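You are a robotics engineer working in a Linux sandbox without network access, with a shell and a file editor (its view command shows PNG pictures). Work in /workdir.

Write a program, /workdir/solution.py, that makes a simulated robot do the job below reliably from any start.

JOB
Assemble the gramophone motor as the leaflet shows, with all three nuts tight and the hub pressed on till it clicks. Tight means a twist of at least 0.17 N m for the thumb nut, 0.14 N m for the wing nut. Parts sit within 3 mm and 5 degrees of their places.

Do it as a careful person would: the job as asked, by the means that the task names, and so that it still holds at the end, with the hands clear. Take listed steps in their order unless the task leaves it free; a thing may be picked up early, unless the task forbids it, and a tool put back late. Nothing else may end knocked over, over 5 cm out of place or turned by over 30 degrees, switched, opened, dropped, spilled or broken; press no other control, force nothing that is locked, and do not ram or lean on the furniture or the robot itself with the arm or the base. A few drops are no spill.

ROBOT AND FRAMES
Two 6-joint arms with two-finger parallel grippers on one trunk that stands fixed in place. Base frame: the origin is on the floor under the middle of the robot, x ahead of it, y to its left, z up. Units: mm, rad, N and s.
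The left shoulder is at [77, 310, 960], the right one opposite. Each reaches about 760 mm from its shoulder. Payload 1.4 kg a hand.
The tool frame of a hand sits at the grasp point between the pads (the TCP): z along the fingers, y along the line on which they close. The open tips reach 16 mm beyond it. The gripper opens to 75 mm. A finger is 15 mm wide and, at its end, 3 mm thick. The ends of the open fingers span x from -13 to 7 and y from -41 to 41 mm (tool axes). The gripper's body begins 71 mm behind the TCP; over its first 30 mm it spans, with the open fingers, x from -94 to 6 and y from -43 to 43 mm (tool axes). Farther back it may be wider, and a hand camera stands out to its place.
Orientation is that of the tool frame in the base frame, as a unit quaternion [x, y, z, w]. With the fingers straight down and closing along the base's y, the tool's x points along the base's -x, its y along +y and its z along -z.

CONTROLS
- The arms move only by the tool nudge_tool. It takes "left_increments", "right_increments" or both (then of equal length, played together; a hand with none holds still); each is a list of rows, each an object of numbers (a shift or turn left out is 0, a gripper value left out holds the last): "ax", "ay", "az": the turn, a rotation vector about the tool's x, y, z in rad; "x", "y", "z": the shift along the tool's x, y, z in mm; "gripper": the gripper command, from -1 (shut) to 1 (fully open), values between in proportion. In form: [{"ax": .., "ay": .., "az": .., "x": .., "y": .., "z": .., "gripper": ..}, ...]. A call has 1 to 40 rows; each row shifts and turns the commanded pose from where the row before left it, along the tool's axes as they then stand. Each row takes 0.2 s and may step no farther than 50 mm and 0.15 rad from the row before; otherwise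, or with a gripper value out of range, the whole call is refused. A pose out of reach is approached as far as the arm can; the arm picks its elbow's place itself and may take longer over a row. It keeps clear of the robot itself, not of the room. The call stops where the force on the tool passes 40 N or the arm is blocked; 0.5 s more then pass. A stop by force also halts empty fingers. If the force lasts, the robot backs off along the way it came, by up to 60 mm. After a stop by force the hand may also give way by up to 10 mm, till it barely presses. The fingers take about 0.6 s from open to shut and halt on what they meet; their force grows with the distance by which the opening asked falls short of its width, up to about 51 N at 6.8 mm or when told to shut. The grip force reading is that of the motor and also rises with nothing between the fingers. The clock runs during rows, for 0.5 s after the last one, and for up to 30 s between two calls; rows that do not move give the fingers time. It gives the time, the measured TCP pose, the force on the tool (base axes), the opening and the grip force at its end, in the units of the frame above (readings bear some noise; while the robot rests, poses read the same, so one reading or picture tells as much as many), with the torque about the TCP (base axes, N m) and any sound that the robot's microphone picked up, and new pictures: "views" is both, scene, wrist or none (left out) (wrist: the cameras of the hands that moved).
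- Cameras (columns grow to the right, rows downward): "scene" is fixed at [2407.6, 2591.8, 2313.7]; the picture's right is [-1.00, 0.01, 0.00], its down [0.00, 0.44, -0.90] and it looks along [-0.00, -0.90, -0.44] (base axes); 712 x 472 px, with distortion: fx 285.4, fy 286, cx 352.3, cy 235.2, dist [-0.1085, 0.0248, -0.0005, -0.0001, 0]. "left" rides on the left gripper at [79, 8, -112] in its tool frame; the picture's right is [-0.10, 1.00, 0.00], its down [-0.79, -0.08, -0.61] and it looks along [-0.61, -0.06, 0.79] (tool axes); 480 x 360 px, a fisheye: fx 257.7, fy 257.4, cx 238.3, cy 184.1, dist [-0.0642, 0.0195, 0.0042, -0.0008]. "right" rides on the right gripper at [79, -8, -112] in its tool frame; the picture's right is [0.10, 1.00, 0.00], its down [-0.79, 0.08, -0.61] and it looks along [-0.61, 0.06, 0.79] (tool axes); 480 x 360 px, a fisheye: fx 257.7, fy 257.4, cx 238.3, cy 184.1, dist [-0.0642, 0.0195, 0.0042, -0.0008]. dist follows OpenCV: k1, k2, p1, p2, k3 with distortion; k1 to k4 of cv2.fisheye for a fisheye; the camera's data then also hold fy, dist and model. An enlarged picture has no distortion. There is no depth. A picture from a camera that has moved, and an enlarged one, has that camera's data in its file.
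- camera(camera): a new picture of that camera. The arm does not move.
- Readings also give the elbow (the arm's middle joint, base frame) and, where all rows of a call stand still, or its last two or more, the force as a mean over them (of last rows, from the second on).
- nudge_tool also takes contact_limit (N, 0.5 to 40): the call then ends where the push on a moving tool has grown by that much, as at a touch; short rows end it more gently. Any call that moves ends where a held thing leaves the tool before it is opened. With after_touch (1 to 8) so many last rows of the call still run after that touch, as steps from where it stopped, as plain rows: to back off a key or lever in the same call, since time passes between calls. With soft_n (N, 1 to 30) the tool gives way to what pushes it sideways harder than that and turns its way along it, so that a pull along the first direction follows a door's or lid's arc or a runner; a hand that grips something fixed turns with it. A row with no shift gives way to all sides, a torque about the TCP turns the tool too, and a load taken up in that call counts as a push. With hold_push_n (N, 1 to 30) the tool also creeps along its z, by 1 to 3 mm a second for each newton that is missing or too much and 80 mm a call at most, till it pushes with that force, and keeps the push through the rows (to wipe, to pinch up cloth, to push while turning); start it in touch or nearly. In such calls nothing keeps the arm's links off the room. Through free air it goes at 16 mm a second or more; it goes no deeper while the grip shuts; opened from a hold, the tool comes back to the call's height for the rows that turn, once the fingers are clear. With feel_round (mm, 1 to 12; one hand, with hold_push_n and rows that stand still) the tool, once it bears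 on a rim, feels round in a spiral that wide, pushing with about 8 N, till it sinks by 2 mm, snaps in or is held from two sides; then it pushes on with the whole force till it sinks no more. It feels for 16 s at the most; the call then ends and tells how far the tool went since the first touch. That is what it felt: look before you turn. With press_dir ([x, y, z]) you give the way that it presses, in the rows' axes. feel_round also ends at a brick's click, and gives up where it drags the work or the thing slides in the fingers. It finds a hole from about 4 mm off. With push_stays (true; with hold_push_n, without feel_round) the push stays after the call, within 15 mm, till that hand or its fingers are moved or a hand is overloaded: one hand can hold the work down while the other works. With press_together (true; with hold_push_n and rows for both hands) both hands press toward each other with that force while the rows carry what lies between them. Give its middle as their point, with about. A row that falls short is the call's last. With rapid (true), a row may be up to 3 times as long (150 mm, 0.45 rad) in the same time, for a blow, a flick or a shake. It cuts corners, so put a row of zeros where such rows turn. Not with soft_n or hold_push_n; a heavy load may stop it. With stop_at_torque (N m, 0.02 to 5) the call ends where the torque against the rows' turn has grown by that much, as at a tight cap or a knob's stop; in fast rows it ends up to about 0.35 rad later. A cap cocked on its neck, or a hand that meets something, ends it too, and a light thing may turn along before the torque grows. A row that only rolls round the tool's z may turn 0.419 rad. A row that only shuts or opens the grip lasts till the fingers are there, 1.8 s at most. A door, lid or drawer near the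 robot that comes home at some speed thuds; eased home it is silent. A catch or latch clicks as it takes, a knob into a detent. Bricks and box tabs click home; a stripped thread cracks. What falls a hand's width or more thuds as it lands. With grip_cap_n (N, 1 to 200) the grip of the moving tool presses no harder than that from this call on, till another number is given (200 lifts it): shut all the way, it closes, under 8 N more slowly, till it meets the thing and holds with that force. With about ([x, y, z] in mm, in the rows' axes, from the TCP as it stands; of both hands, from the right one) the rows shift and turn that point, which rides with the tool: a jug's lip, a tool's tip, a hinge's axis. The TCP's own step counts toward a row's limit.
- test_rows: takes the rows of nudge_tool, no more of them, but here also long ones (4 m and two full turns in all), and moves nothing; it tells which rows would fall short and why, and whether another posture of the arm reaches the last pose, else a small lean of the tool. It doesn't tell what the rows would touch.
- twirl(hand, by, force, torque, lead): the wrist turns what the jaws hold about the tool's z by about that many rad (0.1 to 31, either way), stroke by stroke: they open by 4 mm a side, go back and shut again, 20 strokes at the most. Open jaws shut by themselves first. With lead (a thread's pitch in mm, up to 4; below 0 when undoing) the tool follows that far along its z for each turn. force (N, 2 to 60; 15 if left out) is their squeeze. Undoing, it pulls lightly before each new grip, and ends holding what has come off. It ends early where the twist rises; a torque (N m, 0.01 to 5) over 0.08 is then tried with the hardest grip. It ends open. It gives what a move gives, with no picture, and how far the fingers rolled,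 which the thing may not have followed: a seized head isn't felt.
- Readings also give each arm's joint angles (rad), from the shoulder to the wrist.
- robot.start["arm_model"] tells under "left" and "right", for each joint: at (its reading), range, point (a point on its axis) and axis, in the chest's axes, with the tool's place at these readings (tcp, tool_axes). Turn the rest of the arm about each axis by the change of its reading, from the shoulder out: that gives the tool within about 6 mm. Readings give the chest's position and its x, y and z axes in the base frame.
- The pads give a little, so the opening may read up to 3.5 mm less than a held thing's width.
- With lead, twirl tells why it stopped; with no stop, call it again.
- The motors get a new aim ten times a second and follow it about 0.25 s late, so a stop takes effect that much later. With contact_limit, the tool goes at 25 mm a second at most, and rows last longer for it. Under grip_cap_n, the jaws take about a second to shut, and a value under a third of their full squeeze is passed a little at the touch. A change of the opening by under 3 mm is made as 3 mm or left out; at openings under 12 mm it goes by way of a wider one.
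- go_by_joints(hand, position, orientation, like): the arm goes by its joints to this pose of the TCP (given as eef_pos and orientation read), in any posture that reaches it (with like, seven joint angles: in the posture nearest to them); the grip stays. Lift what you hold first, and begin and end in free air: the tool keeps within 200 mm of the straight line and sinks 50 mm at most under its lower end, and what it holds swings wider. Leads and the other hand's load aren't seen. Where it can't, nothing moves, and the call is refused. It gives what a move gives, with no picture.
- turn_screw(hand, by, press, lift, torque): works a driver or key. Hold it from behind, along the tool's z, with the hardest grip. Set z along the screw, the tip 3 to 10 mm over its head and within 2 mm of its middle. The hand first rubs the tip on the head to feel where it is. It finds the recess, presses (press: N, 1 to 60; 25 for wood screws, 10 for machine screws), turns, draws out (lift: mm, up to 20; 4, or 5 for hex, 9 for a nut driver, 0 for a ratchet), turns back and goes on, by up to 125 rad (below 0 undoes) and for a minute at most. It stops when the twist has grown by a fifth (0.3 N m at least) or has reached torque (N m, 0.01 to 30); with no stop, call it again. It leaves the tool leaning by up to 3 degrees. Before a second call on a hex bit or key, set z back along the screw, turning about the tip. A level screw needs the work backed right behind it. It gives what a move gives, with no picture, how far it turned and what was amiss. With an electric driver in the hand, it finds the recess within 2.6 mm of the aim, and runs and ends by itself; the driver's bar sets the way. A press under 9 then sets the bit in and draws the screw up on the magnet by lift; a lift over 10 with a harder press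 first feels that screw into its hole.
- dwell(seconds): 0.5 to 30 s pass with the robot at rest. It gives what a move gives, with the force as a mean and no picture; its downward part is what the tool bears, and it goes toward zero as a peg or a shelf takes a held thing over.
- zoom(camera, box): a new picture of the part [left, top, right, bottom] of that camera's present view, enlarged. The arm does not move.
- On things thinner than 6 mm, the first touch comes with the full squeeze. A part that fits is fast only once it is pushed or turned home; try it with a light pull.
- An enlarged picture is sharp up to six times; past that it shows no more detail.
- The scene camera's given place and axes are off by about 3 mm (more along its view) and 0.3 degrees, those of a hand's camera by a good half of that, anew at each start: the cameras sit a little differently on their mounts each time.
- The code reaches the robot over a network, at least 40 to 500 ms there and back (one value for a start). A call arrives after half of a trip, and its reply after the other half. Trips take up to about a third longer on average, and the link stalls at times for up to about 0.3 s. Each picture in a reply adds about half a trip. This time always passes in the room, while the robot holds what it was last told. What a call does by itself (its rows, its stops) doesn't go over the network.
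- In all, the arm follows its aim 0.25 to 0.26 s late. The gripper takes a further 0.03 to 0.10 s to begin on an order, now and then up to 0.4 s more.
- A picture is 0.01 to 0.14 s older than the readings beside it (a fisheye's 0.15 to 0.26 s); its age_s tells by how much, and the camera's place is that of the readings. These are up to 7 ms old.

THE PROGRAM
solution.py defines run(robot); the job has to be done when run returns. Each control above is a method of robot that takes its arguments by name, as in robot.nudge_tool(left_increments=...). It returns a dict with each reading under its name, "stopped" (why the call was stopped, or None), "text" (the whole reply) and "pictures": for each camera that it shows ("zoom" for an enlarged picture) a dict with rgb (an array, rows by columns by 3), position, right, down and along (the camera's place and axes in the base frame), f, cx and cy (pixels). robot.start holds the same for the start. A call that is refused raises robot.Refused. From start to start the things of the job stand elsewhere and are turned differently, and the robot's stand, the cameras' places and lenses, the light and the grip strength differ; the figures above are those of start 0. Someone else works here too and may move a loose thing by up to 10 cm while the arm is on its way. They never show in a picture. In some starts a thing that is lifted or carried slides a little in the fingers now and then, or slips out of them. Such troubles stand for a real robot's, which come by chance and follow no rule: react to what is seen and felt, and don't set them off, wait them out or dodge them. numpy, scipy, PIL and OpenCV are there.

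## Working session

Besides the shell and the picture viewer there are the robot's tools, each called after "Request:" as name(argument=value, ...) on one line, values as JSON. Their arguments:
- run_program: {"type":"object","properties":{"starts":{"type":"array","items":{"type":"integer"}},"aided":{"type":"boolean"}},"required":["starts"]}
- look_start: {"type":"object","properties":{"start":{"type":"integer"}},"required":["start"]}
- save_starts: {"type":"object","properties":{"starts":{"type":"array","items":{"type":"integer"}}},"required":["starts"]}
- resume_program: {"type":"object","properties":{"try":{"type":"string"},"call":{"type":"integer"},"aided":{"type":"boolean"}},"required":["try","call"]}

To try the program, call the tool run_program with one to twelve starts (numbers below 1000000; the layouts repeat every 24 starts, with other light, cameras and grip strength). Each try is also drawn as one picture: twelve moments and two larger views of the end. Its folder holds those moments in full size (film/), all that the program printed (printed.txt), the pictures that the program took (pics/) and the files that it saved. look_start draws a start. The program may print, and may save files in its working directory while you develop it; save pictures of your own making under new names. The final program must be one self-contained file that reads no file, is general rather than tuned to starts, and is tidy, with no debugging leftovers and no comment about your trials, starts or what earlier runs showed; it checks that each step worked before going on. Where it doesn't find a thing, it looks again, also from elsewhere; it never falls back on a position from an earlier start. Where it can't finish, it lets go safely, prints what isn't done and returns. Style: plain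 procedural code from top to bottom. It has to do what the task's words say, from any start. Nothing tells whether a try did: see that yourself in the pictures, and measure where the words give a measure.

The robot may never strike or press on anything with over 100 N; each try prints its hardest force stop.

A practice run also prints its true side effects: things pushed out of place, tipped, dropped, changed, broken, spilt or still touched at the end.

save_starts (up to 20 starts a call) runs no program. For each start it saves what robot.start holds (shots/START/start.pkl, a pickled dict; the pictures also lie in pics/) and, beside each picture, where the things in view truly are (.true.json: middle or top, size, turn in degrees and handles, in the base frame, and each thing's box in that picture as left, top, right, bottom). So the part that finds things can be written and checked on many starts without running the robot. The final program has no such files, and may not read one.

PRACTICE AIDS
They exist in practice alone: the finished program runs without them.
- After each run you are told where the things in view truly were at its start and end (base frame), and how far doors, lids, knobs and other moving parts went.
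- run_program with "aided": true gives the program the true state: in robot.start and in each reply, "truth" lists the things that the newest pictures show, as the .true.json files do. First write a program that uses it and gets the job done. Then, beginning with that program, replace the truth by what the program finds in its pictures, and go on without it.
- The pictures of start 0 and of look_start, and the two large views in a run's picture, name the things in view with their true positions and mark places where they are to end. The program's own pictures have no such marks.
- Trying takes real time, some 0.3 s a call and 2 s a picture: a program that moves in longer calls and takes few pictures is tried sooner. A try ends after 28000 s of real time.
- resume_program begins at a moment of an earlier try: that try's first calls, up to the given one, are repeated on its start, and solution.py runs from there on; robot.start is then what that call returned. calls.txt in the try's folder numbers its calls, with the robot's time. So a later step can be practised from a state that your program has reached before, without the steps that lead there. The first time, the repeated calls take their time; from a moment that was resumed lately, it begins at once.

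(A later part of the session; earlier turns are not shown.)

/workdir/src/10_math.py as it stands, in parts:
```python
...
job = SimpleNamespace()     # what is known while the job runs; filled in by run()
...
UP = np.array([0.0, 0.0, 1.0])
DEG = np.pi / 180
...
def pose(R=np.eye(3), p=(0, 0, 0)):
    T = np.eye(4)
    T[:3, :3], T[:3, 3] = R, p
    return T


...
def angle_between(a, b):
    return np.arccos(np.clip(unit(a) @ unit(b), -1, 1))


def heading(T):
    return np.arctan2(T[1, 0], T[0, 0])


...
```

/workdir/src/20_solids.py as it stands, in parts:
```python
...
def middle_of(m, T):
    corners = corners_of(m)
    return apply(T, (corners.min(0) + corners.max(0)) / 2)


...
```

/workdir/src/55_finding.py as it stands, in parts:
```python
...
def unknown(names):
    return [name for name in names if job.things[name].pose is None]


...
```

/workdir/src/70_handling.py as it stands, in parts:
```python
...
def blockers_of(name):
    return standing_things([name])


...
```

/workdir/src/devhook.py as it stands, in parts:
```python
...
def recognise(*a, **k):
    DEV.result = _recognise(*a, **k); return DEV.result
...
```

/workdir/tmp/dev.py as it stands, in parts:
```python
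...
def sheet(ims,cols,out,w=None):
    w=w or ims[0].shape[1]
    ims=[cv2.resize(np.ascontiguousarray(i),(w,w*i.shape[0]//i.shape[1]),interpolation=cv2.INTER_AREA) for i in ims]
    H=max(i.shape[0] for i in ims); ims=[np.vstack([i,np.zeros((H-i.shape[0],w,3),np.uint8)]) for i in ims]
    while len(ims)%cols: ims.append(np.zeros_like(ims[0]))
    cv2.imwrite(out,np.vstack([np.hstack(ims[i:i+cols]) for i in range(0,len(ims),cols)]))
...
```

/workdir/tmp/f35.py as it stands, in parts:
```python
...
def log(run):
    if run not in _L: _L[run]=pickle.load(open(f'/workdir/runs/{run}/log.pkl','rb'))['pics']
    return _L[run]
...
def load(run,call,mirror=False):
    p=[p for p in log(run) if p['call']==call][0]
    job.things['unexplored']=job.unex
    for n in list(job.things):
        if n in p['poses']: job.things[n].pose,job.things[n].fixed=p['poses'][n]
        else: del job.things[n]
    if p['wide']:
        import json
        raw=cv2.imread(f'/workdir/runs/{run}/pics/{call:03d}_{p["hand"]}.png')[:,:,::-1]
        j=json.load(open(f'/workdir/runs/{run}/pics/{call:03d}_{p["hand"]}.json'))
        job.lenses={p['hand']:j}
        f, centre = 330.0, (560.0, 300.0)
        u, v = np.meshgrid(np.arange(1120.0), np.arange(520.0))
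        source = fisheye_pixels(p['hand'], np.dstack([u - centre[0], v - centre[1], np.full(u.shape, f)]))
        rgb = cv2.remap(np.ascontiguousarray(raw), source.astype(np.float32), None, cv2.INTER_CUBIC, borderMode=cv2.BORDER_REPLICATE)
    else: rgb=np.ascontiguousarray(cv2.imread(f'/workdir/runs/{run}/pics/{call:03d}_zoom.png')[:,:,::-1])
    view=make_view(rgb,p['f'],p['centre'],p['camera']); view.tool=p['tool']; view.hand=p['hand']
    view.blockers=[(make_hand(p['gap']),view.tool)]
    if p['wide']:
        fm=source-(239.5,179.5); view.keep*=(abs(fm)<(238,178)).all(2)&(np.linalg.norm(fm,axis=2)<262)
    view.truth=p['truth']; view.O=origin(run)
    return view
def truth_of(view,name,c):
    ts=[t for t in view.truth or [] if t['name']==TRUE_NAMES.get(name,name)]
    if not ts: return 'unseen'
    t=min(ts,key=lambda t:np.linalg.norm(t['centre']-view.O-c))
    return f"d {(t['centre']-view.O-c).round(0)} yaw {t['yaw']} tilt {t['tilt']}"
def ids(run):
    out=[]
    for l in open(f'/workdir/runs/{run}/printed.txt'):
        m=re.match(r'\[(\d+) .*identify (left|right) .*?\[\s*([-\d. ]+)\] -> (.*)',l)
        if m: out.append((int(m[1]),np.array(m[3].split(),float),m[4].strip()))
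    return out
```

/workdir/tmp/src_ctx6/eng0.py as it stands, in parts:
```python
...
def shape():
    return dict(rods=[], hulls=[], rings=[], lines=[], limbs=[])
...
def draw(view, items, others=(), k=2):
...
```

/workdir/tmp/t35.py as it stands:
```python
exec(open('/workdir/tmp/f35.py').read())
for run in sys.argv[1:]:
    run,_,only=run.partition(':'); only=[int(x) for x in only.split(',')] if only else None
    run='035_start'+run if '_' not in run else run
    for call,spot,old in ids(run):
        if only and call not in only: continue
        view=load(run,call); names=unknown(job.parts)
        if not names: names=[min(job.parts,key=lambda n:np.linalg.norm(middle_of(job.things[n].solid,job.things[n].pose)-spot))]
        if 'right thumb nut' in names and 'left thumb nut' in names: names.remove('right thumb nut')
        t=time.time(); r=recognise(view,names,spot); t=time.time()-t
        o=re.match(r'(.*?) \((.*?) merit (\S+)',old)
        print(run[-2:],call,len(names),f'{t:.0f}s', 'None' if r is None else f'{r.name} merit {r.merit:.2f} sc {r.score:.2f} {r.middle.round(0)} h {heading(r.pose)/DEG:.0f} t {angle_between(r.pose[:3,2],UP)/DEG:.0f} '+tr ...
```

```bash
cd /workdir && python3 - <<'E'
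s=open('tmp/f35.py').read()
s=s.replace("""    p=[p for p in log(run) if p['call']==call][0]
""","""    i,p=[(i,p) for i,p in enumerate(log(run)) if p['call']==call][0]
    fn=sorted([x for x in glob.glob(f'/workdir/runs/{run}/pics/*.png') if '/000_' not in x],key=lambda x:int(x.split('/')[-1].split('_')[0]))[i]
""")
s=s.replace("""cv2.imread(f'/workdir/runs/{run}/pics/{call:03d}_{p["hand"]}.png')""","cv2.imread(fn)").replace("""open(f'/workdir/runs/{run}/pics/{call:03d}_{p["hand"]}.json')""","open(fn[:-3]+'json')").replace("""cv2.imread(f'/workdir/runs/{run}/pics/{call:03d}_zoom.png')""","cv2.imread(fn)")
open('tmp/f35.py','w').write(s)
E
export OMP_NUM_THREADS=1; (timeout 570 python3 tmp/t35.py 29 26 41 47 > tmp/o1.txt 2>&1 &) ; timeout 570 python3 tmp/t35.py 43 28 37 32 > tmp/o2.txt 2>&1; cat tmp/o1.txt tmp/o2.txt | awk '{ if ($0 ~ /merit 0\.[2-9]|merit 0\.1[5-9]|Error|Trace|File|old \(.*0\.[3-9]/) print }' | cut -c1-200; wc -l tmp/o1.txt tmp/o2.txt
```

```text
29 47 6 10s hub merit 0.20 sc 0.28 [  74. -321.   71.] h 74 t 142 d [ 55. 395. -55.] yaw 95.0 tilt 0 | old ('ratchet', '0.42')
29 51 5 8s left thumb nut merit 0.17 sc 0.31 [-155.   73.   -4.] h -2 t 31 d [ 18. -35.  11.] yaw 124.0 tilt 0 | old ('left thumb nut', '0.17')
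29 52 5 11s wing nut merit 0.43 sc 0.46 [-113. -139.    8.] h -38 t 89 d [ 0. -1.  0.] yaw -26.0 tilt 90 | old ('wing nut', '0.42')
29 55 4 2s pawl merit 0.55 sc 0.59 [-156.   74.   -9.] h -15 t 0 d [2. 2. 2.] yaw 88.0 tilt 0 | old ('pawl', '0.55')
29 56 3 4s left thumb nut merit 0.38 sc 0.40 [-139.   37.    4.] h 86 t 0 d [2. 1. 3.] yaw 124.0 tilt 0 | old ('left thumb nut', '0.39')
29 57 3 4s right thumb nut merit 0.31 sc 0.36 [   3. -139.   12.] h 155 t 75 d [-140.  177.   -5.] yaw 124.0 tilt 0 | old ('right thumb nut', '0.08')
29 59 3 3s right thumb nut merit -0.27 sc 0.11 [ 108. -150.   -5.] h -177 t 90 d [-245.  188.   12.] yaw 124.0 tilt 0 | old ('right thumb nut', '-0.39')
29 63 3 4s barrel merit 0.47 sc 0.47 [106. 200.  17.] h 176 t 0 d [-1.  0. -1.] yaw -90.0 tilt 0 | old ('barrel', '0.47')
29 64 2 1s hub merit 0.73 sc 0.73 [130.  73.  16.] h -1 t 1 d [-1.  1.  0.] yaw 95.0 tilt 0 | old ('hub', '0.73')
29 65 1 2s right thumb nut merit -0.60 sc 0.16 [202. 192. -10.] h -176 t 137 d [-295.   27.   17.] yaw 75.0 tilt 0 | old ('right thumb nut', '-0.39')
29 71 1 2s right thumb nut merit 0.17 sc 0.45 [194. 207.   7.] h 163 t 43 d [-287.   12.    0.] yaw 75.0 tilt 0 | old ('right thumb nut', '0.03')
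29 76 1 1s right thumb nut merit 0.61 sc 0.63 [-95. 218.   5.] h 0 t 1 d [2. 1. 2.] yaw 75.0 tilt 0 | old ('right thumb nut', '0.62')
29 78 1 1s barrel merit 0.50 sc 0.50 [106. 198.  17.] h -21 t 0 d [-1.  2. -1.] yaw -90.0 tilt 0 | old ('barrel', '0.50')
29 268 1 1s left thumb nut merit 0.59 sc 0.59 [-93. 221.   7.] h -33 t 1 d [ 0. -2.  0.] yaw 75.0 tilt 0 | old ('left thumb nut', '0.59')
29 324 1 1s right thumb nut merit 0.53 sc 0.56 [-138.   37.    6.] h 38 t 0 d [1. 1. 1.] yaw 124.0 tilt 0 | old ('right thumb nut', '0.54')
29 388 1 1s pawl merit 0.62 sc 0.65 [-154.   72.   -9.] h -15 t 1 d [0. 4. 2.] yaw 88.0 tilt 0 | old ('pawl', '0.51')
29 395 1 1s pawl merit 0.60 sc 0.64 [-154.   72.   -8.] h -15 t 1 d [0. 4. 1.] yaw 88.0 tilt 0 | old ('pawl', '0.50')
29 405 1 1s pawl merit 0.55 sc 0.60 [-156.   70.  -10.] h -9 t 0 d [1. 5. 3.] yaw 95.0 tilt 0 | old ('pawl', '0.42')
29 415 1 1s pawl merit 0.51 sc 0.63 [-155.   76.   -7.] h -9 t 0 d [ 0. -1.  0.] yaw 95.0 tilt 0 | old ('pawl', '0.51')
29 431 1 1s pawl merit 0.75 sc 0.76 [-100.   74.    4.] h -90 t 1 d [2. 2. 1.] yaw 13.0 tilt 0 | old ('pawl', '0.75')
29 463 1 2s ratchet merit -0.45 sc 0.34 [   2. -212.   -9.] h -134 t 66 d [ 70. 515.  13.] yaw 5.0 tilt 0 | old ('ratchet', '-0.34')
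29 464 1 2s ratchet merit 0.23 sc 0.28 [ 110. -172.   31.] h -149 t 46 d [-38. 475. -27.] yaw 5.0 tilt 0 | old ('ratchet', '0.15')
29 467 1 2s ratchet merit 0.25 sc 0.39 [  -1. -244.   18.] h 168 t 105 d [ 73. 547. -14.] yaw 5.0 tilt 0 | old ('ratchet', '-0.04')
29 468 1 2s ratchet merit 0.15 sc 0.31 [  -8. -174.   11.] h -117 t 106 d [ 80. 477.  -7.] yaw 5.0 tilt 0 | old ('ratchet', '0.04')
29 469 1 2s ratchet merit 0.15 sc 0.23 [ 155. -269.   17.] h -2 t 46 d [-83. 572. -13.] yaw 5.0 tilt 0 | old ('ratchet', '-0.09')
29 472 1 1s None | old ('ratchet', '-0.31')
29 475 1 2s ratchet merit 0.35 sc 0.42 [  23. -373.   18.] h 179 t 90 d [ 49. 676. -14.] yaw 5.0 tilt 0 | old ('ratchet', '0.15')
29 477 1 2s None | old ('ratchet', '-0.69')
29 481 1 2s ratchet merit 0.18 sc 0.26 [  -2. -174.   23.] h -118 t 104 d [ 74. 477. -19.] yaw 5.0 tilt 0 | old ('ratchet', '0.06')
29 482 1 2s ratchet merit -0.09 sc 0.21 [ 156. -275.   17.] h 169 t 133 d [-84. 578. -13.] yaw 5.0 tilt 0 | old ('ratchet', '-0.34')
29 490 1 2s ratchet merit -0.23 sc 0.39 [   1. -272.   -5.] h -152 t 118 d [ 71. 575.   9.] yaw 5.0 tilt 0 | old ('ratchet', '-0.34')
29 492 1 1s ratchet merit 0.18 sc 0.20 [ 108. -176.   32.] h -145 t 90 d [-36. 479. -28.] yaw 5.0 tilt 0 | old ('ratchet', '0.14')
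29 497 1 2s ratchet merit -0.44 sc 0.30 [   2. -225.   -8.] h -168 t 123 d [ 70. 528.  12.] yaw 5.0 tilt 0 | old ('ratchet', '-0.40')
29 505 1 2s ratchet merit 0.16 sc 0.31 [  23. -149.   12.] h 152 t 106 d [ 49. 452.  -8.] yaw 5.0 tilt 0 | old ('ratchet', '0.05')
29 507 1 2s ratchet merit 0.20 sc 0.38 [ -11. -248.   11.] h 125 t 64 d [ 83. 551.  -7.] yaw 5.0 tilt 0 | old ('ratchet', '0.03')
29 512 1 2s ratchet merit 0.22 sc 0.32 [ -14. -170.   15.] h 132 t 61 d [ 86. 473. -11.] yaw 5.0 tilt 0 | old ('ratchet', '0.01')
29 513 1 2s ratchet merit 0.33 sc 0.40 [ -16. -190.   17.] h 131 t 119 d [ 88. 493. -13.] yaw 5.0 tilt 0 | old ('ratchet', '-0.10')
29 515 1 2s ratchet merit 0.16 sc 0.21 [ 100. -184.   35.] h 150 t 89 d [-28. 487. -31.] yaw 5.0 tilt 0 | old ('ratchet', '0.08')
29 521 1 2s ratchet merit -0.22 sc 0.21 [198.  83. -11.] h 162 t 40 d [-126.  220.   15.] yaw 5.0 tilt 0 | old ('ratchet', '-0.65')
29 528 1 1s ratchet merit 0.51 sc 0.52 [ 71. 303.   4.] h 0 t 0 d [ 1. -0.  0.] yaw 5.0 tilt 0 | old ('ratchet', '0.51')
29 530 1 1s ratchet merit 0.50 sc 0.50 [ 73. 304.   4.] h -5 t 0 d [-1. -1. -0.] yaw 5.0 tilt 0 | old ('ratchet', '0.50')
29 553 1 4s wing nut merit 0.47 sc 0.51 [-111. -141.    8.] h -23 t 89 d [-1. -0.  0.] yaw -26.0 tilt 90 | old ('wing nut', '0.47')
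26 47 6 3s left thumb nut merit 0.59 sc 0.69 [ -55. -333.    0.] h 0 t 0 d [1. 2. 7.] yaw -180.0 tilt 0 | old ('left thumb nut', '0.62')
26 48 6 3s right thumb nut merit 0.59 sc 0.62 [ -55. -211.    7.] h 7 t 0 d [ 1. -1.  0.] yaw -51.0 tilt 0 | old ('right thumb nut', '0.59')
26 54 5 10s pawl merit 0.37 sc 0.42 [  16. -150.   14.] h 3 t 103 unseen | old ('ratchet', '0.05')
26 55 5 10s pawl merit 0.23 sc 0.28 [  97. -148.   22.] h 135 t 76 unseen | old ('hub', '0.01')
26 60 5 10s ratchet merit 0.36 sc 0.40 [128. 128.   4.] h 164 t 0 d [ 0.  1. -0.] yaw -95.0 tilt 0 | old ('ratchet', '0.35')
26 61 4 2s hub merit 0.51 sc 0.71 [129.  21.  16.] h -1 t 0 d [ 0.  2. -0.] yaw -126.0 tilt 0 | old ('hub', '0.52')
26 62 3 5s pawl merit 0.16 sc 0.26 [126. 323.   5.] h -130 t 0 d [-250. -252.   -0.] yaw 74.0 tilt 0 | old ('pawl', '0.17')
26 69 3 2s barrel merit 0.51 sc 0.52 [158. 306.  17.] h -1 t 0 d [-0.  2. -1.] yaw 45.0 tilt 0 | old ('barrel', '0.51')
26 70 2 6s wing nut merit 0.29 sc 0.34 [116.  52.  15.] h 115 t 37 d [-190.  120.   -7.] yaw -32.0 tilt 90 | old ('wing nut', '0.10')
26 71 2 5s None | old ('wing nut', '0.47')
26 72 2 6s pawl merit 0.17 sc 0.22 [138. 401.   1.] h -162 t 40 unseen | old ('pawl', '0.14')
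26 75 2 2s pawl merit 0.49 sc 0.50 [-128.   67.    4.] h -28 t 0 d [4. 4. 1.] yaw 74.0 tilt 0 | old ('pawl', '0.57')
26 76 1 1s wing nut merit 0.53 sc 0.69 [-77. 171.   8.] h -5 t 88 d [ 3.  1. -0.] yaw -32.0 tilt 90 | old ('wing nut', '0.54')
26 78 1 2s barrel merit 0.34 sc 0.43 [158. 307.  17.] h -1 t 0 d [-0.  1. -1.] yaw 45.0 tilt 0 | old ('barrel', '0.34')
26 140 1 1s second wheel merit 0.33 sc 0.38 [ -11. -130.   28.] h -151 t 87 d [ 0.  0. -2.] yaw -140.0 tilt 86 | old None
26 148 1 1s second wheel merit 0.58 sc 0.64 [ -12. -130.   29.] h -177 t 86 d [ 1.  0. -3.] yaw -140.0 tilt 86 | old ('second wheel', '0.56')
26 150 1 1s second wheel merit 0.20 sc 0.34 [ -12. -130.   27.] h 57 t 86 d [ 1.  0. -1.] yaw -140.0 tilt 86 | old ('second wheel', '0.20')
26 157 1 1s second wheel merit 0.22 sc 0.35 [ -13. -129.   27.] h -154 t 86 d [ 2. -1. -1.] yaw -140.0 tilt 86 | old ('second wheel', '0.18')
26 172 1 2s second wheel merit 0.41 sc 0.45 [ -89. -178.   22.] h -106 t 64 d [ 2.  1. -2.] yaw -17.0 tilt 63 | old ('second wheel', '0.23')
26 174 1 2s second wheel merit 0.38 sc 0.42 [ -88. -178.   21.] h -103 t 63 d [ 1.  1. -1.] yaw -17.0 tilt 63 | old ('second wheel', '0.20')
26 294 1 3s bridge merit -0.03 sc 0.24 [ 47. 153.  18.] h -81 t 132 d [ 16.  24. -11.] yaw -82.0 tilt 155 | old ('bridge', '-0.99')
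26 296 1 3s bridge merit -0.40 sc 0.32 [ 58. 105.   3.] h 89 t 4 d [ 5. 72.  4.] yaw -82.0 tilt 155 | old ('bridge', '-0.31')
26 297 1 3s bridge merit 0.15 sc 0.30 [ 50. 173.  23.] h -169 t 173 d [ 13.   4. -16.] yaw -82.0 tilt 155 | old ('bridge', '-0.61')
26 298 1 3s bridge merit 0.02 sc 0.17 [ 57. 203.   6.] h 14 t 165 d [  6. -26.   1.] yaw -82.0 tilt 155 | old ('bridge', '-0.71')
26 301 1 3s bridge merit 0.17 sc 0.19 [ 45. 272.  14.] h -173 t 0 d [ 18. -95.  -7.] yaw -82.0 tilt 155 | old ('bridge', '-0.95')
26 302 1 3s bridge merit 0.17 sc 0.23 [ 53. 219.  14.] h 7 t 0 d [ 10. -42.  -7.] yaw -82.0 tilt 155 | old ('bridge', '0.21')
26 303 1 2s bridge merit -0.55 sc 0.62 [ 55. 105. -14.] h 89 t 174 d [ 8. 72. 21.] yaw -82.0 tilt 155 | old ('bridge', '-0.94')
26 309 1 3s bridge merit 0.18 sc 0.30 [ 57. 185.  17.] h 11 t 162 d [  6.  -8. -10.] yaw -82.0 tilt 155 | old ('bridge', '0.81')
41 47 6 10s pawl merit 0.26 sc 0.37 [ 200. -202.   -5.] h 126 t 45 d [-354.   46.   -2.] yaw 150.0 tilt 0 | old ('pawl', '0.14')
41 50 6 11s pawl merit 0.43 sc 0.43 [-159. -156.   -8.] h 47 t 0 d [ 5. -0.  1.] yaw 150.0 tilt 0 | old ('pawl', '0.43')
41 51 5 7s wing nut merit 0.36 sc 0.43 [-139.   10.    6.] h 97 t 87 d [ 6. -2.  2.] yaw -164.0 tilt 90 | old ('wing nut', '0.38')
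41 52 4 5s left thumb nut merit 0.17 sc 0.25 [-161.  -31.   -3.] h 44 t 90 d [ 9. -4. -0.] yaw 165.0 tilt 28 | old ('left thumb nut', '0.26')
41 53 4 5s left thumb nut merit 0.21 sc 0.31 [-159.  -34.   -1.] h 119 t 41 d [ 7. -1. -2.] yaw 165.0 tilt 28 | old ('left thumb nut', '0.27')
41 54 4 5s right thumb nut merit 0.32 sc 0.34 [-156.  -77.   -3.] h -67 t 43 d [ 6. -1.  2.] yaw 21.0 tilt 51 | old ('right thumb nut', '0.39')
41 57 3 3s ratchet merit 0.40 sc 0.46 [  14. -149.   19.] h 164 t 101 d [159. 480. -20.] yaw 2.0 tilt 23 | old ('ratchet', '0.07')
41 63 3 4s barrel merit 0.31 sc 0.34 [121. 215.  17.] h 169 t 1 d [-1. -1. -1.] yaw 77.0 tilt 0 | old ('barrel', '0.31')
41 64 2 1s hub merit 0.68 sc 0.68 [112. 100.  15.] h 3 t 1 d [-2. -0.  1.] yaw -90.0 tilt 0 | old ('hub', '0.69')
41 68 1 2s ratchet merit 0.46 sc 0.51 [174. 331.  -1.] h -171 t 23 d [-1.  0. -0.] yaw 2.0 tilt 23 | old ('ratchet', '0.46')
41 70 1 2s barrel merit 0.44 sc 0.45 [121. 214.  16.] h 158 t 1 d [-1.  0. -0.] yaw 77.0 tilt 0 | old ('barrel', '0.44')
41 153 1 0s governor merit 0.54 sc 0.57 [  88. -106.   29.] h -78 t 180 d [ 1.  1. -0.] yaw 52.0 tilt 180 | old ('governor', '0.53')
47 49 6 3s left thumb nut merit 0.51 sc 0.53 [ -85. -182.    6.] h 0 t 0 d [ 1. -0.  1.] yaw 80.0 tilt 0 | old ('left thumb nut', '0.52')
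47 53 6 9s pawl merit 0.25 sc 0.25 [-158.   42.   -7.] h 32 t 0 d [ 4. -7. -0.] yaw 76.0 tilt 0 | old ('pawl', '0.26')
47 54 6 12s wing nut merit 0.39 sc 0.49 [-124. -134.    6.] h 170 t 90 d [ 3. -2.  2.] yaw 175.0 tilt 90 | old ('wing nut', '0.40')
47 55 5 8s right thumb nut merit 0.23 sc 0.37 [   3. -142.   11.] h -151 t 68 d [-87. -40.  -4.] yaw 80.0 tilt 0 | old ('right thumb nut', '0.11')
47 58 5 2s pawl merit 0.52 sc 0.54 [-156.   33.   -9.] h -27 t 0 d [2. 2. 2.] yaw 76.0 tilt 0 | old ('pawl', '0.52')
47 59 4 5s ratchet merit 0.39 sc 0.45 [  12. -149.   20.] h 59 t 101 d [ 88. 439. -16.] yaw -90.0 tilt 0 | old ('right thumb nut', '0.09')
47 66 4 5s barrel merit 0.34 sc 0.35 [119. 212.  17.] h 170 t 0 d [-2.  1. -1.] yaw 2.0 tilt 0 | old ('barrel', '0.34')
47 67 3 1s hub merit 0.61 sc 0.61 [118.  67.  16.] h 1 t 1 d [-3.  2.  0.] yaw -15.0 tilt 0 | old ('hub', '0.61')
47 71 2 3s ratchet merit 0.47 sc 0.50 [103. 287.   4.] h 145 t 0 d [-3.  3. -0.] yaw -90.0 tilt 0 | old ('ratchet', '0.47')
47 72 1 1s right thumb nut merit -0.71 sc 0.09 [136. 395.  -4.] h -179 t 90 d [-225. -232.   11.] yaw -50.0 tilt 0 | old ('right thumb nut', '-0.34')
47 75 1 1s right thumb nut merit 0.61 sc 0.62 [-91. 160.   5.] h 0 t 1 d [2. 3. 2.] yaw -50.0 tilt 0 | old ('right thumb nut', '0.61')
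47 77 1 2s barrel merit 0.39 sc 0.39 [119. 209.  17.] h -10 t 1 d [-2.  4. -1.] yaw 2.0 tilt 0 | old ('barrel', '0.40')
47 294 1 1s left thumb nut merit 0.59 sc 0.59 [-90. 164.   7.] h -24 t 1 d [ 1. -1.  0.] yaw -50.0 tilt 0 | old ('left thumb nut', '0.59')
47 348 1 1s right thumb nut merit 0.67 sc 0.67 [ -86. -182.    7.] h 4 t 0 d [ 2. -0. -0.] yaw 80.0 tilt 0 | old ('right thumb nut', '0.67')
47 359 1 1s right thumb nut merit 0.60 sc 0.61 [ -86. -178.    8.] h -1 t 0 d [ 3. -0. -1.] yaw 72.0 tilt 0 | old ('right thumb nut', '0.61')
47 361 1 1s right thumb nut merit 0.63 sc 0.63 [ -85. -178.    7.] h 5 t 0 d [ 2.  0. -0.] yaw 72.0 tilt 0 | old ('right thumb nut', '0.62')
47 414 1 4s pawl merit 0.46 sc 0.67 [-155.   33.   -7.] h -28 t 0 d [1. 2. 0.] yaw 76.0 tilt 0 | old ('pawl', '0.44')
47 437 1 2s ratchet merit 0.46 sc 0.46 [102. 287.   5.] h -7 t 0 d [-2.  3. -1.] yaw -90.0 tilt 0 | old ('ratchet', '0.46')
47 460 1 3s wing nut merit 0.44 sc 0.53 [-121. -138.    7.] h -11 t 89 d [2. 2. 1.] yaw 175.0 tilt 90 | old ('wing nut', '0.50')
43 51 6 10s left thumb nut merit 0.45 sc 0.65 [-133. -239.    4.] h -0 t 10 d [ 2. -0.  3.] yaw 6.0 tilt 0 | old ('left thumb nut', '0.40')
43 52 6 11s right thumb nut merit 0.30 sc 0.34 [-155.  -42.   -4.] h 48 t 41 d [ 4. -5.  2.] yaw 16.0 tilt 30 | old ('right thumb nut', '0.29')
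43 56 5 10s ratchet merit 0.41 sc 0.46 [  12. -140.   20.] h 163 t 102 d [121. 473. -16.] yaw -13.0 tilt 0 | old ('hub', '0.18')
43 57 5 9s pawl merit 0.28 sc 0.35 [  76. -152.    8.] h -171 t 78 d [-128.  324.   -3.] yaw -8.0 tilt 0 | old ('wing nut', '0.03')
43 63 5 10s barrel merit 0.35 sc 0.39 [122. 191.  17.] h 171 t 1 d [-1. -0. -1.] yaw -80.0 tilt 0 | old ('barrel', '0.35')
43 64 4 2s hub merit 0.59 sc 0.63 [119.  41.  16.] h -10 t 1 d [-1.  1. -0.] yaw 178.0 tilt 0 | old ('hub', '0.59')
43 67 3 10s ratchet merit 0.45 sc 0.50 [134. 334.   5.] h -1 t 0 d [-1. -1. -1.] yaw -13.0 tilt 0 | old ('ratchet', '0.45')
43 68 2 6s wing nut merit 0.18 sc 0.25 [105.  71.  15.] h 114 t 40 d [-167.  152.   -7.] yaw 157.0 tilt 90 | old ('wing nut', '0.12')
43 69 2 6s pawl merit 0.31 sc 0.44 [145. 407.  -5.] h 12 t 111 d [-197. -235.   10.] yaw -8.0 tilt 0 | old ('pawl', '0.33')
43 72 1 1s wing nut merit 0.55 sc 0.66 [-65. 224.   8.] h -44 t 89 d [ 3. -1. -0.] yaw 157.0 tilt 90 | old ('wing nut', '0.55')
43 74 1 2s barrel merit 0.42 sc 0.43 [122. 190.  16.] h 0 t 1 d [-1.  1. -0.] yaw -80.0 tilt 0 | old ('barrel', '0.42')
43 304 1 2s left thumb nut merit 0.34 sc 0.43 [-151.  -46.    1.] h 6 t 33 d [ 0. -1. -3.] yaw 16.0 tilt 30 | old ('left thumb nut', '0.34')
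43 358 1 1s right thumb nut merit 0.58 sc 0.62 [-133. -239.    8.] h 8 t 0 d [ 2. -0. -1.] yaw 6.0 tilt 0 | old ('right thumb nut', '0.58')
28 47 6 3s left thumb nut merit 0.63 sc 0.77 [ -66. -280.    3.] h 4 t 0 d [-1.  2.  4.] yaw -27.0 tilt 0 | old ('left thumb nut', '0.62')
28 48 6 3s right thumb nut merit 0.58 sc 0.68 [ -42. -339.    3.] h 0 t 0 d [-1.  4.  4.] yaw 100.0 tilt 0 | old ('right thumb nut', '0.61')
28 49 5 10s pawl merit 0.28 sc 0.33 [  23. -152.   11.] h 1 t 67 d [-147.  189.   -6.] yaw -80.0 tilt 0 | old ('pawl', '-0.05')
28 52 5 8s pawl merit 0.32 sc 0.32 [-126.   39.    5.] h 176 t 0 d [ 2. -2.  0.] yaw -80.0 tilt 0 | old ('pawl', '0.32')
28 55 4 7s ratchet merit 0.32 sc 0.38 [   8. -147.   19.] h 148 t 105 d [ 69. 316. -15.] yaw 171.0 tilt 0 | old ('wing nut', '0.12')
28 58 4 6s ratchet merit 0.16 sc 0.30 [ 81. 171.   5.] h 1 t 0 d [-4. -2. -1.] yaw 171.0 tilt 0 | old ('ratchet', '0.16')
28 59 4 6s wing nut merit 0.17 sc 0.26 [-73. 298.   7.] h 74 t 90 d [-2. -4.  1.] yaw 77.0 tilt 90 | old ('wing nut', '0.20')
28 60 4 2s hub merit 0.65 sc 0.71 [126.  58.  17.] h 80 t 1 d [-4. -1. -1.] yaw 28.0 tilt 0 | old ('hub', '0.65')
28 65 3 5s ratchet merit 0.30 sc 0.31 [ 78. 171.   4.] h 112 t 0 d [-1. -2. -0.] yaw 171.0 tilt 0 | old ('ratchet', '0.29')
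28 66 2 2s barrel merit 0.57 sc 0.63 [188. 276.  12.] h -3 t 11 d [-2. -1. -1.] yaw -109.0 tilt 12 | old ('barrel', '0.57')
28 70 1 1s wing nut merit 0.49 sc 0.67 [-78. 295.   7.] h 62 t 92 d [ 3. -1.  1.] yaw 77.0 tilt 90 | old ('wing nut', '0.47')
28 72 1 2s barrel merit 0.30 sc 0.38 [190. 280.  11.] h -1 t 11 d [-4. -5.  0.] yaw -109.0 tilt 12 | old ('barrel', '0.30')
28 87 1 2s barrel merit 0.44 sc 0.46 [-79. 172.  16.] h -165 t 0 d [ 1.  0. -0.] yaw -141.0 tilt 0 | old ('barrel', '0.43')
28 275 1 1s left thumb nut merit 0.63 sc 0.63 [ -67. -277.    7.] h -12 t 0 d [ 0. -1. -0.] yaw -27.0 tilt 0 | old ('left thumb nut', '0.63')
28 327 1 1s right thumb nut merit 0.61 sc 0.62 [ -41. -335.    8.] h -14 t 1 d [-2.  0. -1.] yaw 100.0 tilt 0 | old ('right thumb nut', '0.53')
28 393 1 1s pawl merit 0.57 sc 0.72 [-126.   38.    4.] h 177 t 0 d [ 2. -1.  1.] yaw -80.0 tilt 0 | old ('pawl', '0.57')
28 430 1 1s ratchet merit 0.51 sc 0.55 [ 74. 170.   3.] h -24 t 0 d [ 3. -1.  1.] yaw 171.0 tilt 0 | old ('ratchet', '0.52')
37 49 6 3s pawl merit 0.66 sc 0.66 [ -89. -209.    4.] h -159 t 0 d [ 2. -1.  1.] yaw -55.0 tilt 0 | old ('pawl', '0.66')
37 50 5 2s left thumb nut merit 0.61 sc 0.62 [ -34. -250.    6.] h 4 t 0 d [-0.  1.  1.] yaw -73.0 tilt 0 | old ('left thumb nut', '0.61')
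37 55 5 8s ratchet merit 0.24 sc 0.29 [  15. -140.   20.] h 162 t 102 d [121. 201. -16.] yaw 115.0 tilt 0 | old ('right thumb nut', '0.08')
37 57 5 7s ratchet merit 0.17 sc 0.22 [ 155. -147.   11.] h 174 t 39 d [-19. 208.  -7.] yaw 115.0 tilt 0 | old ('right thumb nut', '-0.31')
37 61 5 8s barrel merit 0.42 sc 0.43 [108. 220.  18.] h 1 t 0 d [-1.  0. -2.] yaw 44.0 tilt 0 | old ('barrel', '0.42')
37 62 4 6s hub merit 0.28 sc 0.32 [186. 345.   2.] h -127 t 1 d [-6. -4.  2.] yaw -58.0 tilt 0 | old ('right thumb nut', '0.14')
37 63 4 2s ratchet merit 0.49 sc 0.56 [138.  58.   6.] h -1 t 0 d [-2.  3. -2.] yaw 115.0 tilt 0 | old ('ratchet', '0.49')
37 64 3 6s hub merit 0.34 sc 0.40 [182. 343.   5.] h -142 t 0 d [-2. -2. -1.] yaw -58.0 tilt 0 | old ('hub', '0.35')
37 65 2 4s wing nut merit 0.30 sc 0.39 [194. 148.   1.] h 87 t 47 d [-306.   69.    7.] yaw 145.0 tilt 90 | old ('right thumb nut', '0.23')
37 68 2 4s right thumb nut merit 0.27 sc 0.35 [169. 134.   1.] h 138 t 49 d [-222.  154.    6.] yaw -28.0 tilt 0 | old ('right thumb nut', '-0.02')
37 72 2 4s wing nut merit 0.47 sc 0.61 [-114.  216.    8.] h -38 t 90 d [2. 1. 0.] yaw 145.0 tilt 90 | old ('wing nut', '0.49')
37 73 1 1s right thumb nut merit 0.72 sc 0.73 [-55. 288.   8.] h 0 t 0 d [ 2.  0. -1.] yaw -28.0 tilt 0 | old ('right thumb nut', '0.73')
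37 75 1 1s barrel merit 0.49 sc 0.50 [110. 218.  17.] h -17 t 1 d [-3.  2. -1.] yaw 44.0 tilt 0 | old ('barrel', '0.49')
37 133 1 2s second wheel merit 0.45 sc 0.45 [ 105. -186.   38.] h 1 t 1 d [-0.  1. -2.] yaw -98.0 tilt 0 | old None
37 134 1 2s second wheel merit 0.42 sc 0.46 [ 105. -186.   38.] h -1 t 0 d [-0.  1. -2.] yaw -98.0 tilt 0 | old ('second wheel', '-0.46')
37 135 1 2s second wheel merit 0.46 sc 0.49 [ 105. -186.   38.] h 2 t 0 d [-0.  1. -2.] yaw -98.0 tilt 0 | old ('second wheel', '-0.63')
37 137 1 2s second wheel merit 0.35 sc 0.44 [ 106. -186.   38.] h -2 t 0 d [-1.  1. -2.] yaw -98.0 tilt 0 | old ('second wheel', '0.36')
37 139 1 2s second wheel merit 0.34 sc 0.39 [ 105. -185.   38.] h 175 t 0 d [-0. -0. -2.] yaw -98.0 tilt 0 | old None
37 142 1 2s second wheel merit 0.46 sc 0.46 [ 106. -186.   38.] h 0 t 0 d [-1.  1. -2.] yaw -98.0 tilt 0 | old None
37 143 1 2s second wheel merit 0.43 sc 0.47 [ 105. -186.   38.] h -3 t 0 d [-0.  1. -2.] yaw -98.0 tilt 0 | old None
37 144 1 2s second wheel merit 0.46 sc 0.50 [ 105. -186.   38.] h 1 t 0 d [-0.  1. -2.] yaw -98.0 tilt 0 | old ('second wheel', '0.45')
37 146 1 2s second wheel merit 0.34 sc 0.38 [ 105. -185.   38.] h 14 t 0 d [-0.  0. -2.] yaw -98.0 tilt 0 | old None
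37 149 1 2s second wheel merit 0.45 sc 0.45 [ 105. -186.   38.] h 1 t 0 d [-0.  1. -2.] yaw -98.0 tilt 0 | old ('second wheel', '0.12')
37 150 1 2s second wheel merit 0.43 sc 0.46 [ 105. -186.   39.] h -4 t 0 d [-0.  1. -3.] yaw -98.0 tilt 0 | old ('second wheel', '0.15')
37 151 1 2s second wheel merit 0.46 sc 0.50 [ 105. -186.   38.] h 2 t 0 d [-0.  1. -2.] yaw -98.0 tilt 0 | old ('second wheel', '-0.90')
37 152 1 2s None | old ('second wheel', '0.36')
37 154 1 2s second wheel merit 0.31 sc 0.35 [ 106. -183.   38.] h -171 t 0 d [-1. -2. -2.] yaw -98.0 tilt 0 | old ('second wheel', '0.30')
37 161 1 1s second wheel merit 0.38 sc 0.42 [ 105. -185.   36.] h 10 t 0 d [ 0. -0.  0.] yaw -98.0 tilt 0 | old None
37 164 1 2s second wheel merit 0.46 sc 0.46 [ 106. -186.   38.] h 0 t 1 d [-1.  1. -2.] yaw -98.0 tilt 0 | old None
37 165 1 2s second wheel merit 0.45 sc 0.45 [ 106. -186.   38.] h -1 t 0 d [-1.  1. -2.] yaw -98.0 tilt 0 | old None
37 166 1 2s second wheel merit 0.47 sc 0.51 [ 106. -186.   38.] h 1 t 0 d [-1.  1. -2.] yaw -98.0 tilt 0 | old ('second wheel', '0.46')
37 168 1 2s second wheel merit 0.37 sc 0.41 [ 106. -185.   37.] h 3 t 0 d [-1. -0. -1.] yaw -98.0 tilt 0 | old ('second wheel', '0.36')
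37 355 1 1s left thumb nut merit 0.63 sc 0.64 [-52. 289.   7.] h -15 t 0 d [-1. -1.  0.] yaw -28.0 tilt 0 | old ('left thumb nut', '0.63')
37 409 1 1s right thumb nut merit 0.63 sc 0.63 [ -34. -249.    8.] h -5 t 0 d [ 0. -0. -1.] yaw -73.0 tilt 0 | old ('right thumb nut', '0.58')
37 461 1 1s pawl merit 0.71 sc 0.72 [ -89. -210.    4.] h -159 t 1 d [ 2. -0.  1.] yaw -55.0 tilt 0 | old ('pawl', '0.71')
37 498 1 1s ratchet merit 0.49 sc 0.53 [140.  58.   5.] h -46 t 1 d [-4.  3. -1.] yaw 115.0 tilt 0 | old ('ratchet', '0.49')
37 521 1 1s wing nut merit 0.51 sc 0.57 [-112.  217.    6.] h -38 t 89 d [ 2. -1.  2.] yaw 145.0 tilt 90 | old ('wing nut', '0.55')
32 47 6 3s left thumb nut merit 0.59 sc 0.69 [ -36. -321.    1.] h -0 t 0 d [1. 3. 6.] yaw -115.0 tilt 0 | old ('left thumb nut', '0.62')
32 50 6 12s right thumb nut merit 0.49 sc 0.62 [-174. -216.  -12.] h 11 t 180 d [ 5. -2.  7.] yaw 25.0 tilt 180 | old ('right thumb nut', '0.51')
32 51 5 8s wing nut merit 0.37 sc 0.45 [-129.   37.    9.] h 56 t 91 d [ 3. -1. -1.] yaw -144.0 tilt 90 | old ('wing nut', '0.11')
32 55 5 9s ratchet merit 0.42 sc 0.47 [  18. -148.   20.] h 163 t 78 unseen | old ('pawl', '0.16')
32 56 5 10s wing nut merit 0.40 sc 0.47 [-128.   35.    7.] h -2 t 89 d [2. 1. 1.] yaw -144.0 tilt 90 | old ('wing nut', '0.43')
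32 57 4 6s pawl merit 0.17 sc 0.22 [ 106. -150.   15.] h -15 t 102 d [-167.  374.  -10.] yaw -29.0 tilt 0 | old ('pawl', '-0.01')
32 62 4 7s barrel merit 0.44 sc 0.44 [105. 199.  16.] h -1 t 0 d [ 0.  1. -0.] yaw -90.0 tilt 0 | old ('barrel', '0.44')
32 63 3 7s hub merit 0.48 sc 0.56 [156. 100.  15.] h 0 t 0 d [-1.  1.  1.] yaw -178.0 tilt 0 | old ('hub', '0.60')
32 64 2 5s pawl merit 0.16 sc 0.42 [199. 186.  -6.] h -95 t 46 d [-260.   38.   11.] yaw -29.0 tilt 0 | old ('ratchet', '0.22')
32 67 2 2s ratchet merit 0.49 sc 0.52 [ 90. 334.   4.] h 0 t 0 d [0. 1. 0.] yaw -121.0 tilt 0 | old ('ratchet', '0.50')
32 69 1 3s pawl merit 0.16 sc 0.34 [196. 202.  -1.] h 52 t 132 d [-257.   22.    6.] yaw -29.0 tilt 0 | old ('pawl', '0.05')
32 70 1 3s pawl merit 0.24 sc 0.64 [131. 392.  -1.] h -3 t 68 d [-192. -168.    6.] yaw -29.0 tilt 0 | old ('pawl', '0.29')
32 72 1 1s barrel merit 0.47 sc 0.50 [104. 197.  16.] h -18 t 1 d [1. 3. 0.] yaw -90.0 tilt 0 | old ('barrel', '0.47')
32 224 1 3s brake merit 0.25 sc 0.44 [-75. -59.  19.] h 179 t 111 d [2. 1. 0.] yaw -92.0 tilt 112 | old ('brake', '0.10')
32 225 1 3s brake merit 0.25 sc 0.41 [  22. -140.   31.] h -91 t 132 d [-95.  82. -12.] yaw -92.0 tilt 112 | old ('brake', '-0.01')
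32 226 1 3s brake merit 0.26 sc 0.36 [  80. -168.   12.] h -73 t 84 d [-153.  110.    7.] yaw -92.0 tilt 112 | old ('brake', '-0.17')
32 230 1 4s brake merit 0.33 sc 0.59 [-76. -60.  21.] h 24 t 113 d [ 3.  2. -2.] yaw -92.0 tilt 112 | old ('brake', '0.20')
32 231 1 3s brake merit 0.26 sc 0.43 [  37. -139.   30.] h -89 t 158 d [-110.   81.  -11.] yaw -92.0 tilt 112 | old ('brake', '0.16')
32 232 1 2s None | old ('brake', '-0.47')
32 239 1 3s brake merit 0.30 sc 0.41 [  11. -144.   24.] h 90 t 68 d [-84.  86.  -5.] yaw -92.0 tilt 112 | old ('brake', '0.13')
32 240 1 2s brake merit 0.16 sc 0.26 [-51. 217.  24.] h 114 t 122 d [ -22. -275.   -5.] yaw -92.0 tilt 112 | old ('brake', '0.06')
32 244 1 3s brake merit -0.23 sc 0.16 [ 101. -140.   -7.] h 178 t 84 d [-174.   82.   26.] yaw -92.0 tilt 112 | old ('brake', '-0.38')
32 247 1 1s brake merit 0.71 sc 0.77 [-76. -58.  19.] h -178 t 111 d [ 3. -0. -0.] yaw -92.0 tilt 112 | old ('brake', '0.56')
32 252 1 4s brake merit 0.42 sc 0.58 [-76. -60.  20.] h -30 t 108 d [ 3.  2. -1.] yaw -92.0 tilt 112 | old ('brake', '0.27')
32 253 1 3s brake merit 0.26 sc 0.31 [   7. -139.   32.] h -161 t 71 d [-80.  81. -13.] yaw -92.0 tilt 112 | old ('brake', '-0.05')
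32 259 1 3s brake merit 0.32 sc 0.50 [-76. -60.  21.] h -34 t 116 d [ 3.  2. -2.] yaw -92.0 tilt 112 | old ('brake', '0.22')
32 260 1 3s brake merit 0.24 sc 0.39 [  31. -155.   32.] h -90 t 155 d [-104.   97.  -13.] yaw -92.0 tilt 112 | old ('brake', '0.02')
32 261 1 3s brake merit 0.27 sc 0.34 [  75. -167.   14.] h -39 t 81 d [-148.  109.    5.] yaw -92.0 tilt 112 | old ('brake', '-0.03')
32 264 1 3s brake merit 0.28 sc 0.40 [   9. -144.   25.] h 90 t 67 d [-82.  86.  -6.] yaw -92.0 tilt 112 | old ('brake', '0.17')
32 266 1 3s brake merit 0.18 sc 0.24 [  90. -174.   17.] h -116 t 72 d [-163.  116.    2.] yaw -92.0 tilt 112 | old ('brake', '0.01')
32 270 1 3s brake merit 0.43 sc 0.53 [-77. -58.  21.] h 90 t 105 d [ 4. -0. -2.] yaw -92.0 tilt 112 | old ('brake', '0.28')
32 272 1 2s None | old ('brake', '-0.35')
32 275 1 4s brake merit 0.43 sc 0.62 [-76. -61.  19.] h 29 t 108 d [ 3.  3. -0.] yaw -92.0 tilt 112 | old ('brake', '0.28')
32 277 1 2s brake merit -0.03 sc 0.37 [-66. -55.  14.] h -162 t 96 d [-7. -3.  5.] yaw -92.0 tilt 112 | old ('brake', '-0.57')
32 280 1 4s brake merit 0.39 sc 0.62 [-75. -62.  19.] h 29 t 108 d [2. 4. 0.] yaw -92.0 tilt 112 | old ('brake', '0.25')
32 281 1 3s brake merit 0.28 sc 0.33 [  11. -174.   23.] h -14 t 82 d [-84. 116.  -4.] yaw -92.0 tilt 112 | old ('brake', '0.12')
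32 287 1 4s brake merit 0.32 sc 0.57 [-76. -61.  21.] h 17 t 117 d [ 3.  3. -2.] yaw -92.0 tilt 112 | old ('brake', '0.20')
32 288 1 2s brake merit 0.16 sc 0.23 [  22. -156.   20.] h -87 t 104 d [-95.  98.  -1.] yaw -92.0 tilt 112 | old ('brake', '-0.03')
32 289 1 2s brake merit 0.28 sc 0.35 [  74. -167.   14.] h -55 t 82 d [-147.  109.    5.] yaw -92.0 tilt 112 | old ('brake', '-0.12')
32 292 1 2s brake merit 0.24 sc 0.40 [  10. -145.   22.] h 90 t 66 d [-83.  87.  -3.] yaw -92.0 tilt 112 | old ('brake', '0.23')
32 294 1 2s brake merit 0.18 sc 0.23 [  90. -174.   16.] h -108 t 72 d [-163.  116.    3.] yaw -92.0 tilt 112 | old ('brake', '0.02')
32 295 1 2s brake merit -0.21 sc 0.22 [  95. -141.   -8.] h 178 t 84 d [-168.   83.   27.] yaw -92.0 tilt 112 | old ('brake', '-0.51')
32 298 1 3s brake merit 0.42 sc 0.51 [-77. -58.  21.] h 91 t 104 d [ 4. -0. -2.] yaw -92.0 tilt 112 | old ('brake', '0.20')
32 299 1 3s brake merit 0.28 sc 0.58 [  -5. -179.   12.] h 31 t 85 d [-68. 121.   7.] yaw -92.0 tilt 112 | old ('brake', '-0.09')
32 302 1 3s brake merit 0.19 sc 0.44 [-75. -60.  20.] h 177 t 111 d [ 2.  2. -1.] yaw -92.0 tilt 112 | old ('brake', '0.02')
32 309 1 2s brake merit 0.20 sc 0.25 [  88. -175.   16.] h -89 t 71 d [-161.  117.    3.] yaw -92.0 tilt 112 | old ('brake', '0.03')
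32 312 1 1s brake merit 0.57 sc 0.69 [-76. -57.  20.] h -177 t 112 d [ 3. -1. -1.] yaw -92.0 tilt 112 | old ('brake', '0.42')
32 314 1 2s None | old ('brake', '-0.63')
32 317 1 3s brake merit 0.41 sc 0.60 [-75. -60.  19.] h 178 t 111 d [ 2.  2. -0.] yaw -92.0 tilt 112 | old ('brake', '0.26')
32 318 1 3s brake merit 0.27 sc 0.32 [  13. -174.   18.] h -17 t 81 d [-86. 116.   1.] yaw -92.0 tilt 112 | old ('brake', '0.20')
32 319 1 2s brake merit 0.17 sc 0.23 [ 123. -187.   33.] h 5 t 118 d [-196.  129.  -14.] yaw -92.0 tilt 112 | old ('brake', '-0.17')
32 323 1 3s brake merit 0.26 sc 0.45 [-79. -61.  22.] h 39 t 99 d [ 6.  3. -3.] yaw -92.0 tilt 112 | old ('brake', '0.20')
32 324 1 3s brake merit 0.18 sc 0.30 [   5. -172.   27.] h -15 t 80 d [-78. 114.  -8.] yaw -92.0 tilt 112 | old ('brake', '0.15')
32 325 1 3s brake merit 0.19 sc 0.26 [  77. -167.   12.] h -91 t 82 d [-150.  109.    7.] yaw -92.0 tilt 112 | old ('brake', '-0.06')
32 328 1 2s brake merit 0.19 sc 0.33 [  10. -145.   23.] h 90 t 66 d [-83.  87.  -4.] yaw -92.0 tilt 112 | old ('brake', '0.08')
32 329 1 3s brake merit 0.15 sc 0.26 [-88. -54.  25.] h -177 t 45 d [15. -4. -6.] yaw -92.0 tilt 112 | old ('brake', '0.09')
32 330 1 3s brake merit 0.20 sc 0.26 [  90. -162.   23.] h -28 t 71 d [-163.  104.   -4.] yaw -92.0 tilt 112 | old ('brake', '-0.01')
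32 335 1 3s brake merit 0.40 sc 0.54 [-77. -58.  21.] h 90 t 104 d [ 4. -0. -2.] yaw -92.0 tilt 112 | old ('brake', '0.24')
32 336 1 3s brake merit 0.15 sc 0.27 [  14. -143.   26.] h 148 t 83 d [-87.  85.  -7.] yaw -92.0 tilt 112 | old ('brake', '-0.12')
32 337 1 3s brake merit 0.34 sc 0.43 [-79. -60.  23.] h -173 t 93 d [ 6.  2. -4.] yaw -92.0 tilt 112 | old ('brake', '0.51')
32 342 1 3s brake merit 0.42 sc 0.59 [-76. -60.  19.] h -30 t 108 d [ 3.  2. -0.] yaw -92.0 tilt 112 | old ('brake', '0.28')
  155 tmp/o1.txt
  165 tmp/o2.txt
  320 total
```

```bash
cd /workdir && cat > tmp/v35.py <<'E'
exec(open('/workdir/tmp/f35.py').read())
ims=[]
for a in sys.argv[2:]:
    run,call=a.split(':'); call=int(call); run='035_start'+run if '_' not in run else run
    spot=[s for c,s,o in ids(run) if c==call][0]
    view=load(run,call); names=unknown(job.parts)
    if not names: names=[min(job.parts,key=lambda n:np.linalg.norm(middle_of(job.things[n].solid,job.things[n].pose)-spot))]
    if 'right thumb nut' in names and 'left thumb nut' in names: names.remove('right thumb nut')
    r=recognise(view,names,spot)
    items=([(job.things[r.name].solid,r.pose)] if r else [])
    im=draw(view,items,text=a+(f' {r.name[:8]} {r.merit:.2f}' if r else ''),blockers=blockers_of(r.name) if r else ())
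    k=cv2.resize(view.keep,im.shape[1::-1])[::-1,::-1]; im[...,0]=np.where(k<0.5,np.minimum(im[...,0].astype(int)+70,255),im[...,0])
    ims.append(im)
    print(a,'None' if r is None else f'{r.name} merit {r.merit:.2f} sc {r.score:.2f} n {r.total:.0f} {r.middle.round(0)} h {heading(r.pose)/DEG:.0f} t {angle_between(r.pose[:3,2],UP)/DEG:.0f} '+truth_of(view,r.name,r.middle))
c=int(sys.argv[1]); sheet(ims,c,'/workdir/tmp/m.jpg',1600//c)
E
export OMP_NUM_THREADS=1; python3 tmp/v35.py 4 41:57 43:56 32:55 26:54 26:71 43:69 26:70 29:475 37:65 28:58 37:152 26:309
```

```text
41:57 ratchet merit 0.40 sc 0.46 n 234 [  14. -149.   19.] h 164 t 101 d [159. 480. -20.] yaw 2.0 tilt 23
43:56 ratchet merit 0.41 sc 0.46 n 247 [  12. -140.   20.] h 163 t 102 d [121. 473. -16.] yaw -13.0 tilt 0
32:55 ratchet merit 0.42 sc 0.47 n 244 [  18. -148.   20.] h 163 t 78 unseen
26:54 pawl merit 0.37 sc 0.42 n 87 [  16. -150.   14.] h 3 t 103 unseen
26:71 None
43:69 pawl merit 0.31 sc 0.44 n 279 [145. 407.  -5.] h 12 t 111 d [-197. -235.   10.] yaw -8.0 tilt 0
26:70 wing nut merit 0.29 sc 0.34 n 234 [116.  52.  15.] h 115 t 37 d [-190.  120.   -7.] yaw -32.0 tilt 90
29:475 ratchet merit 0.35 sc 0.42 n 635 [  23. -373.   18.] h 179 t 90 d [ 49. 676. -14.] yaw 5.0 tilt 0
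37:65 wing nut merit 0.30 sc 0.39 n 461 [194. 148.   1.] h 87 t 47 d [-306.   69.    7.] yaw 145.0 tilt 90
28:58 ratchet merit 0.16 sc 0.30 n 361 [ 81. 171.   5.] h 1 t 0 d [-4. -2. -1.] yaw 171.0 tilt 0
37:152 None
26:309 bridge merit 0.18 sc 0.30 n 441 [ 57. 185.  17.] h 11 t 162 d [  6.  -8. -10.] yaw -82.0 tilt 155
```

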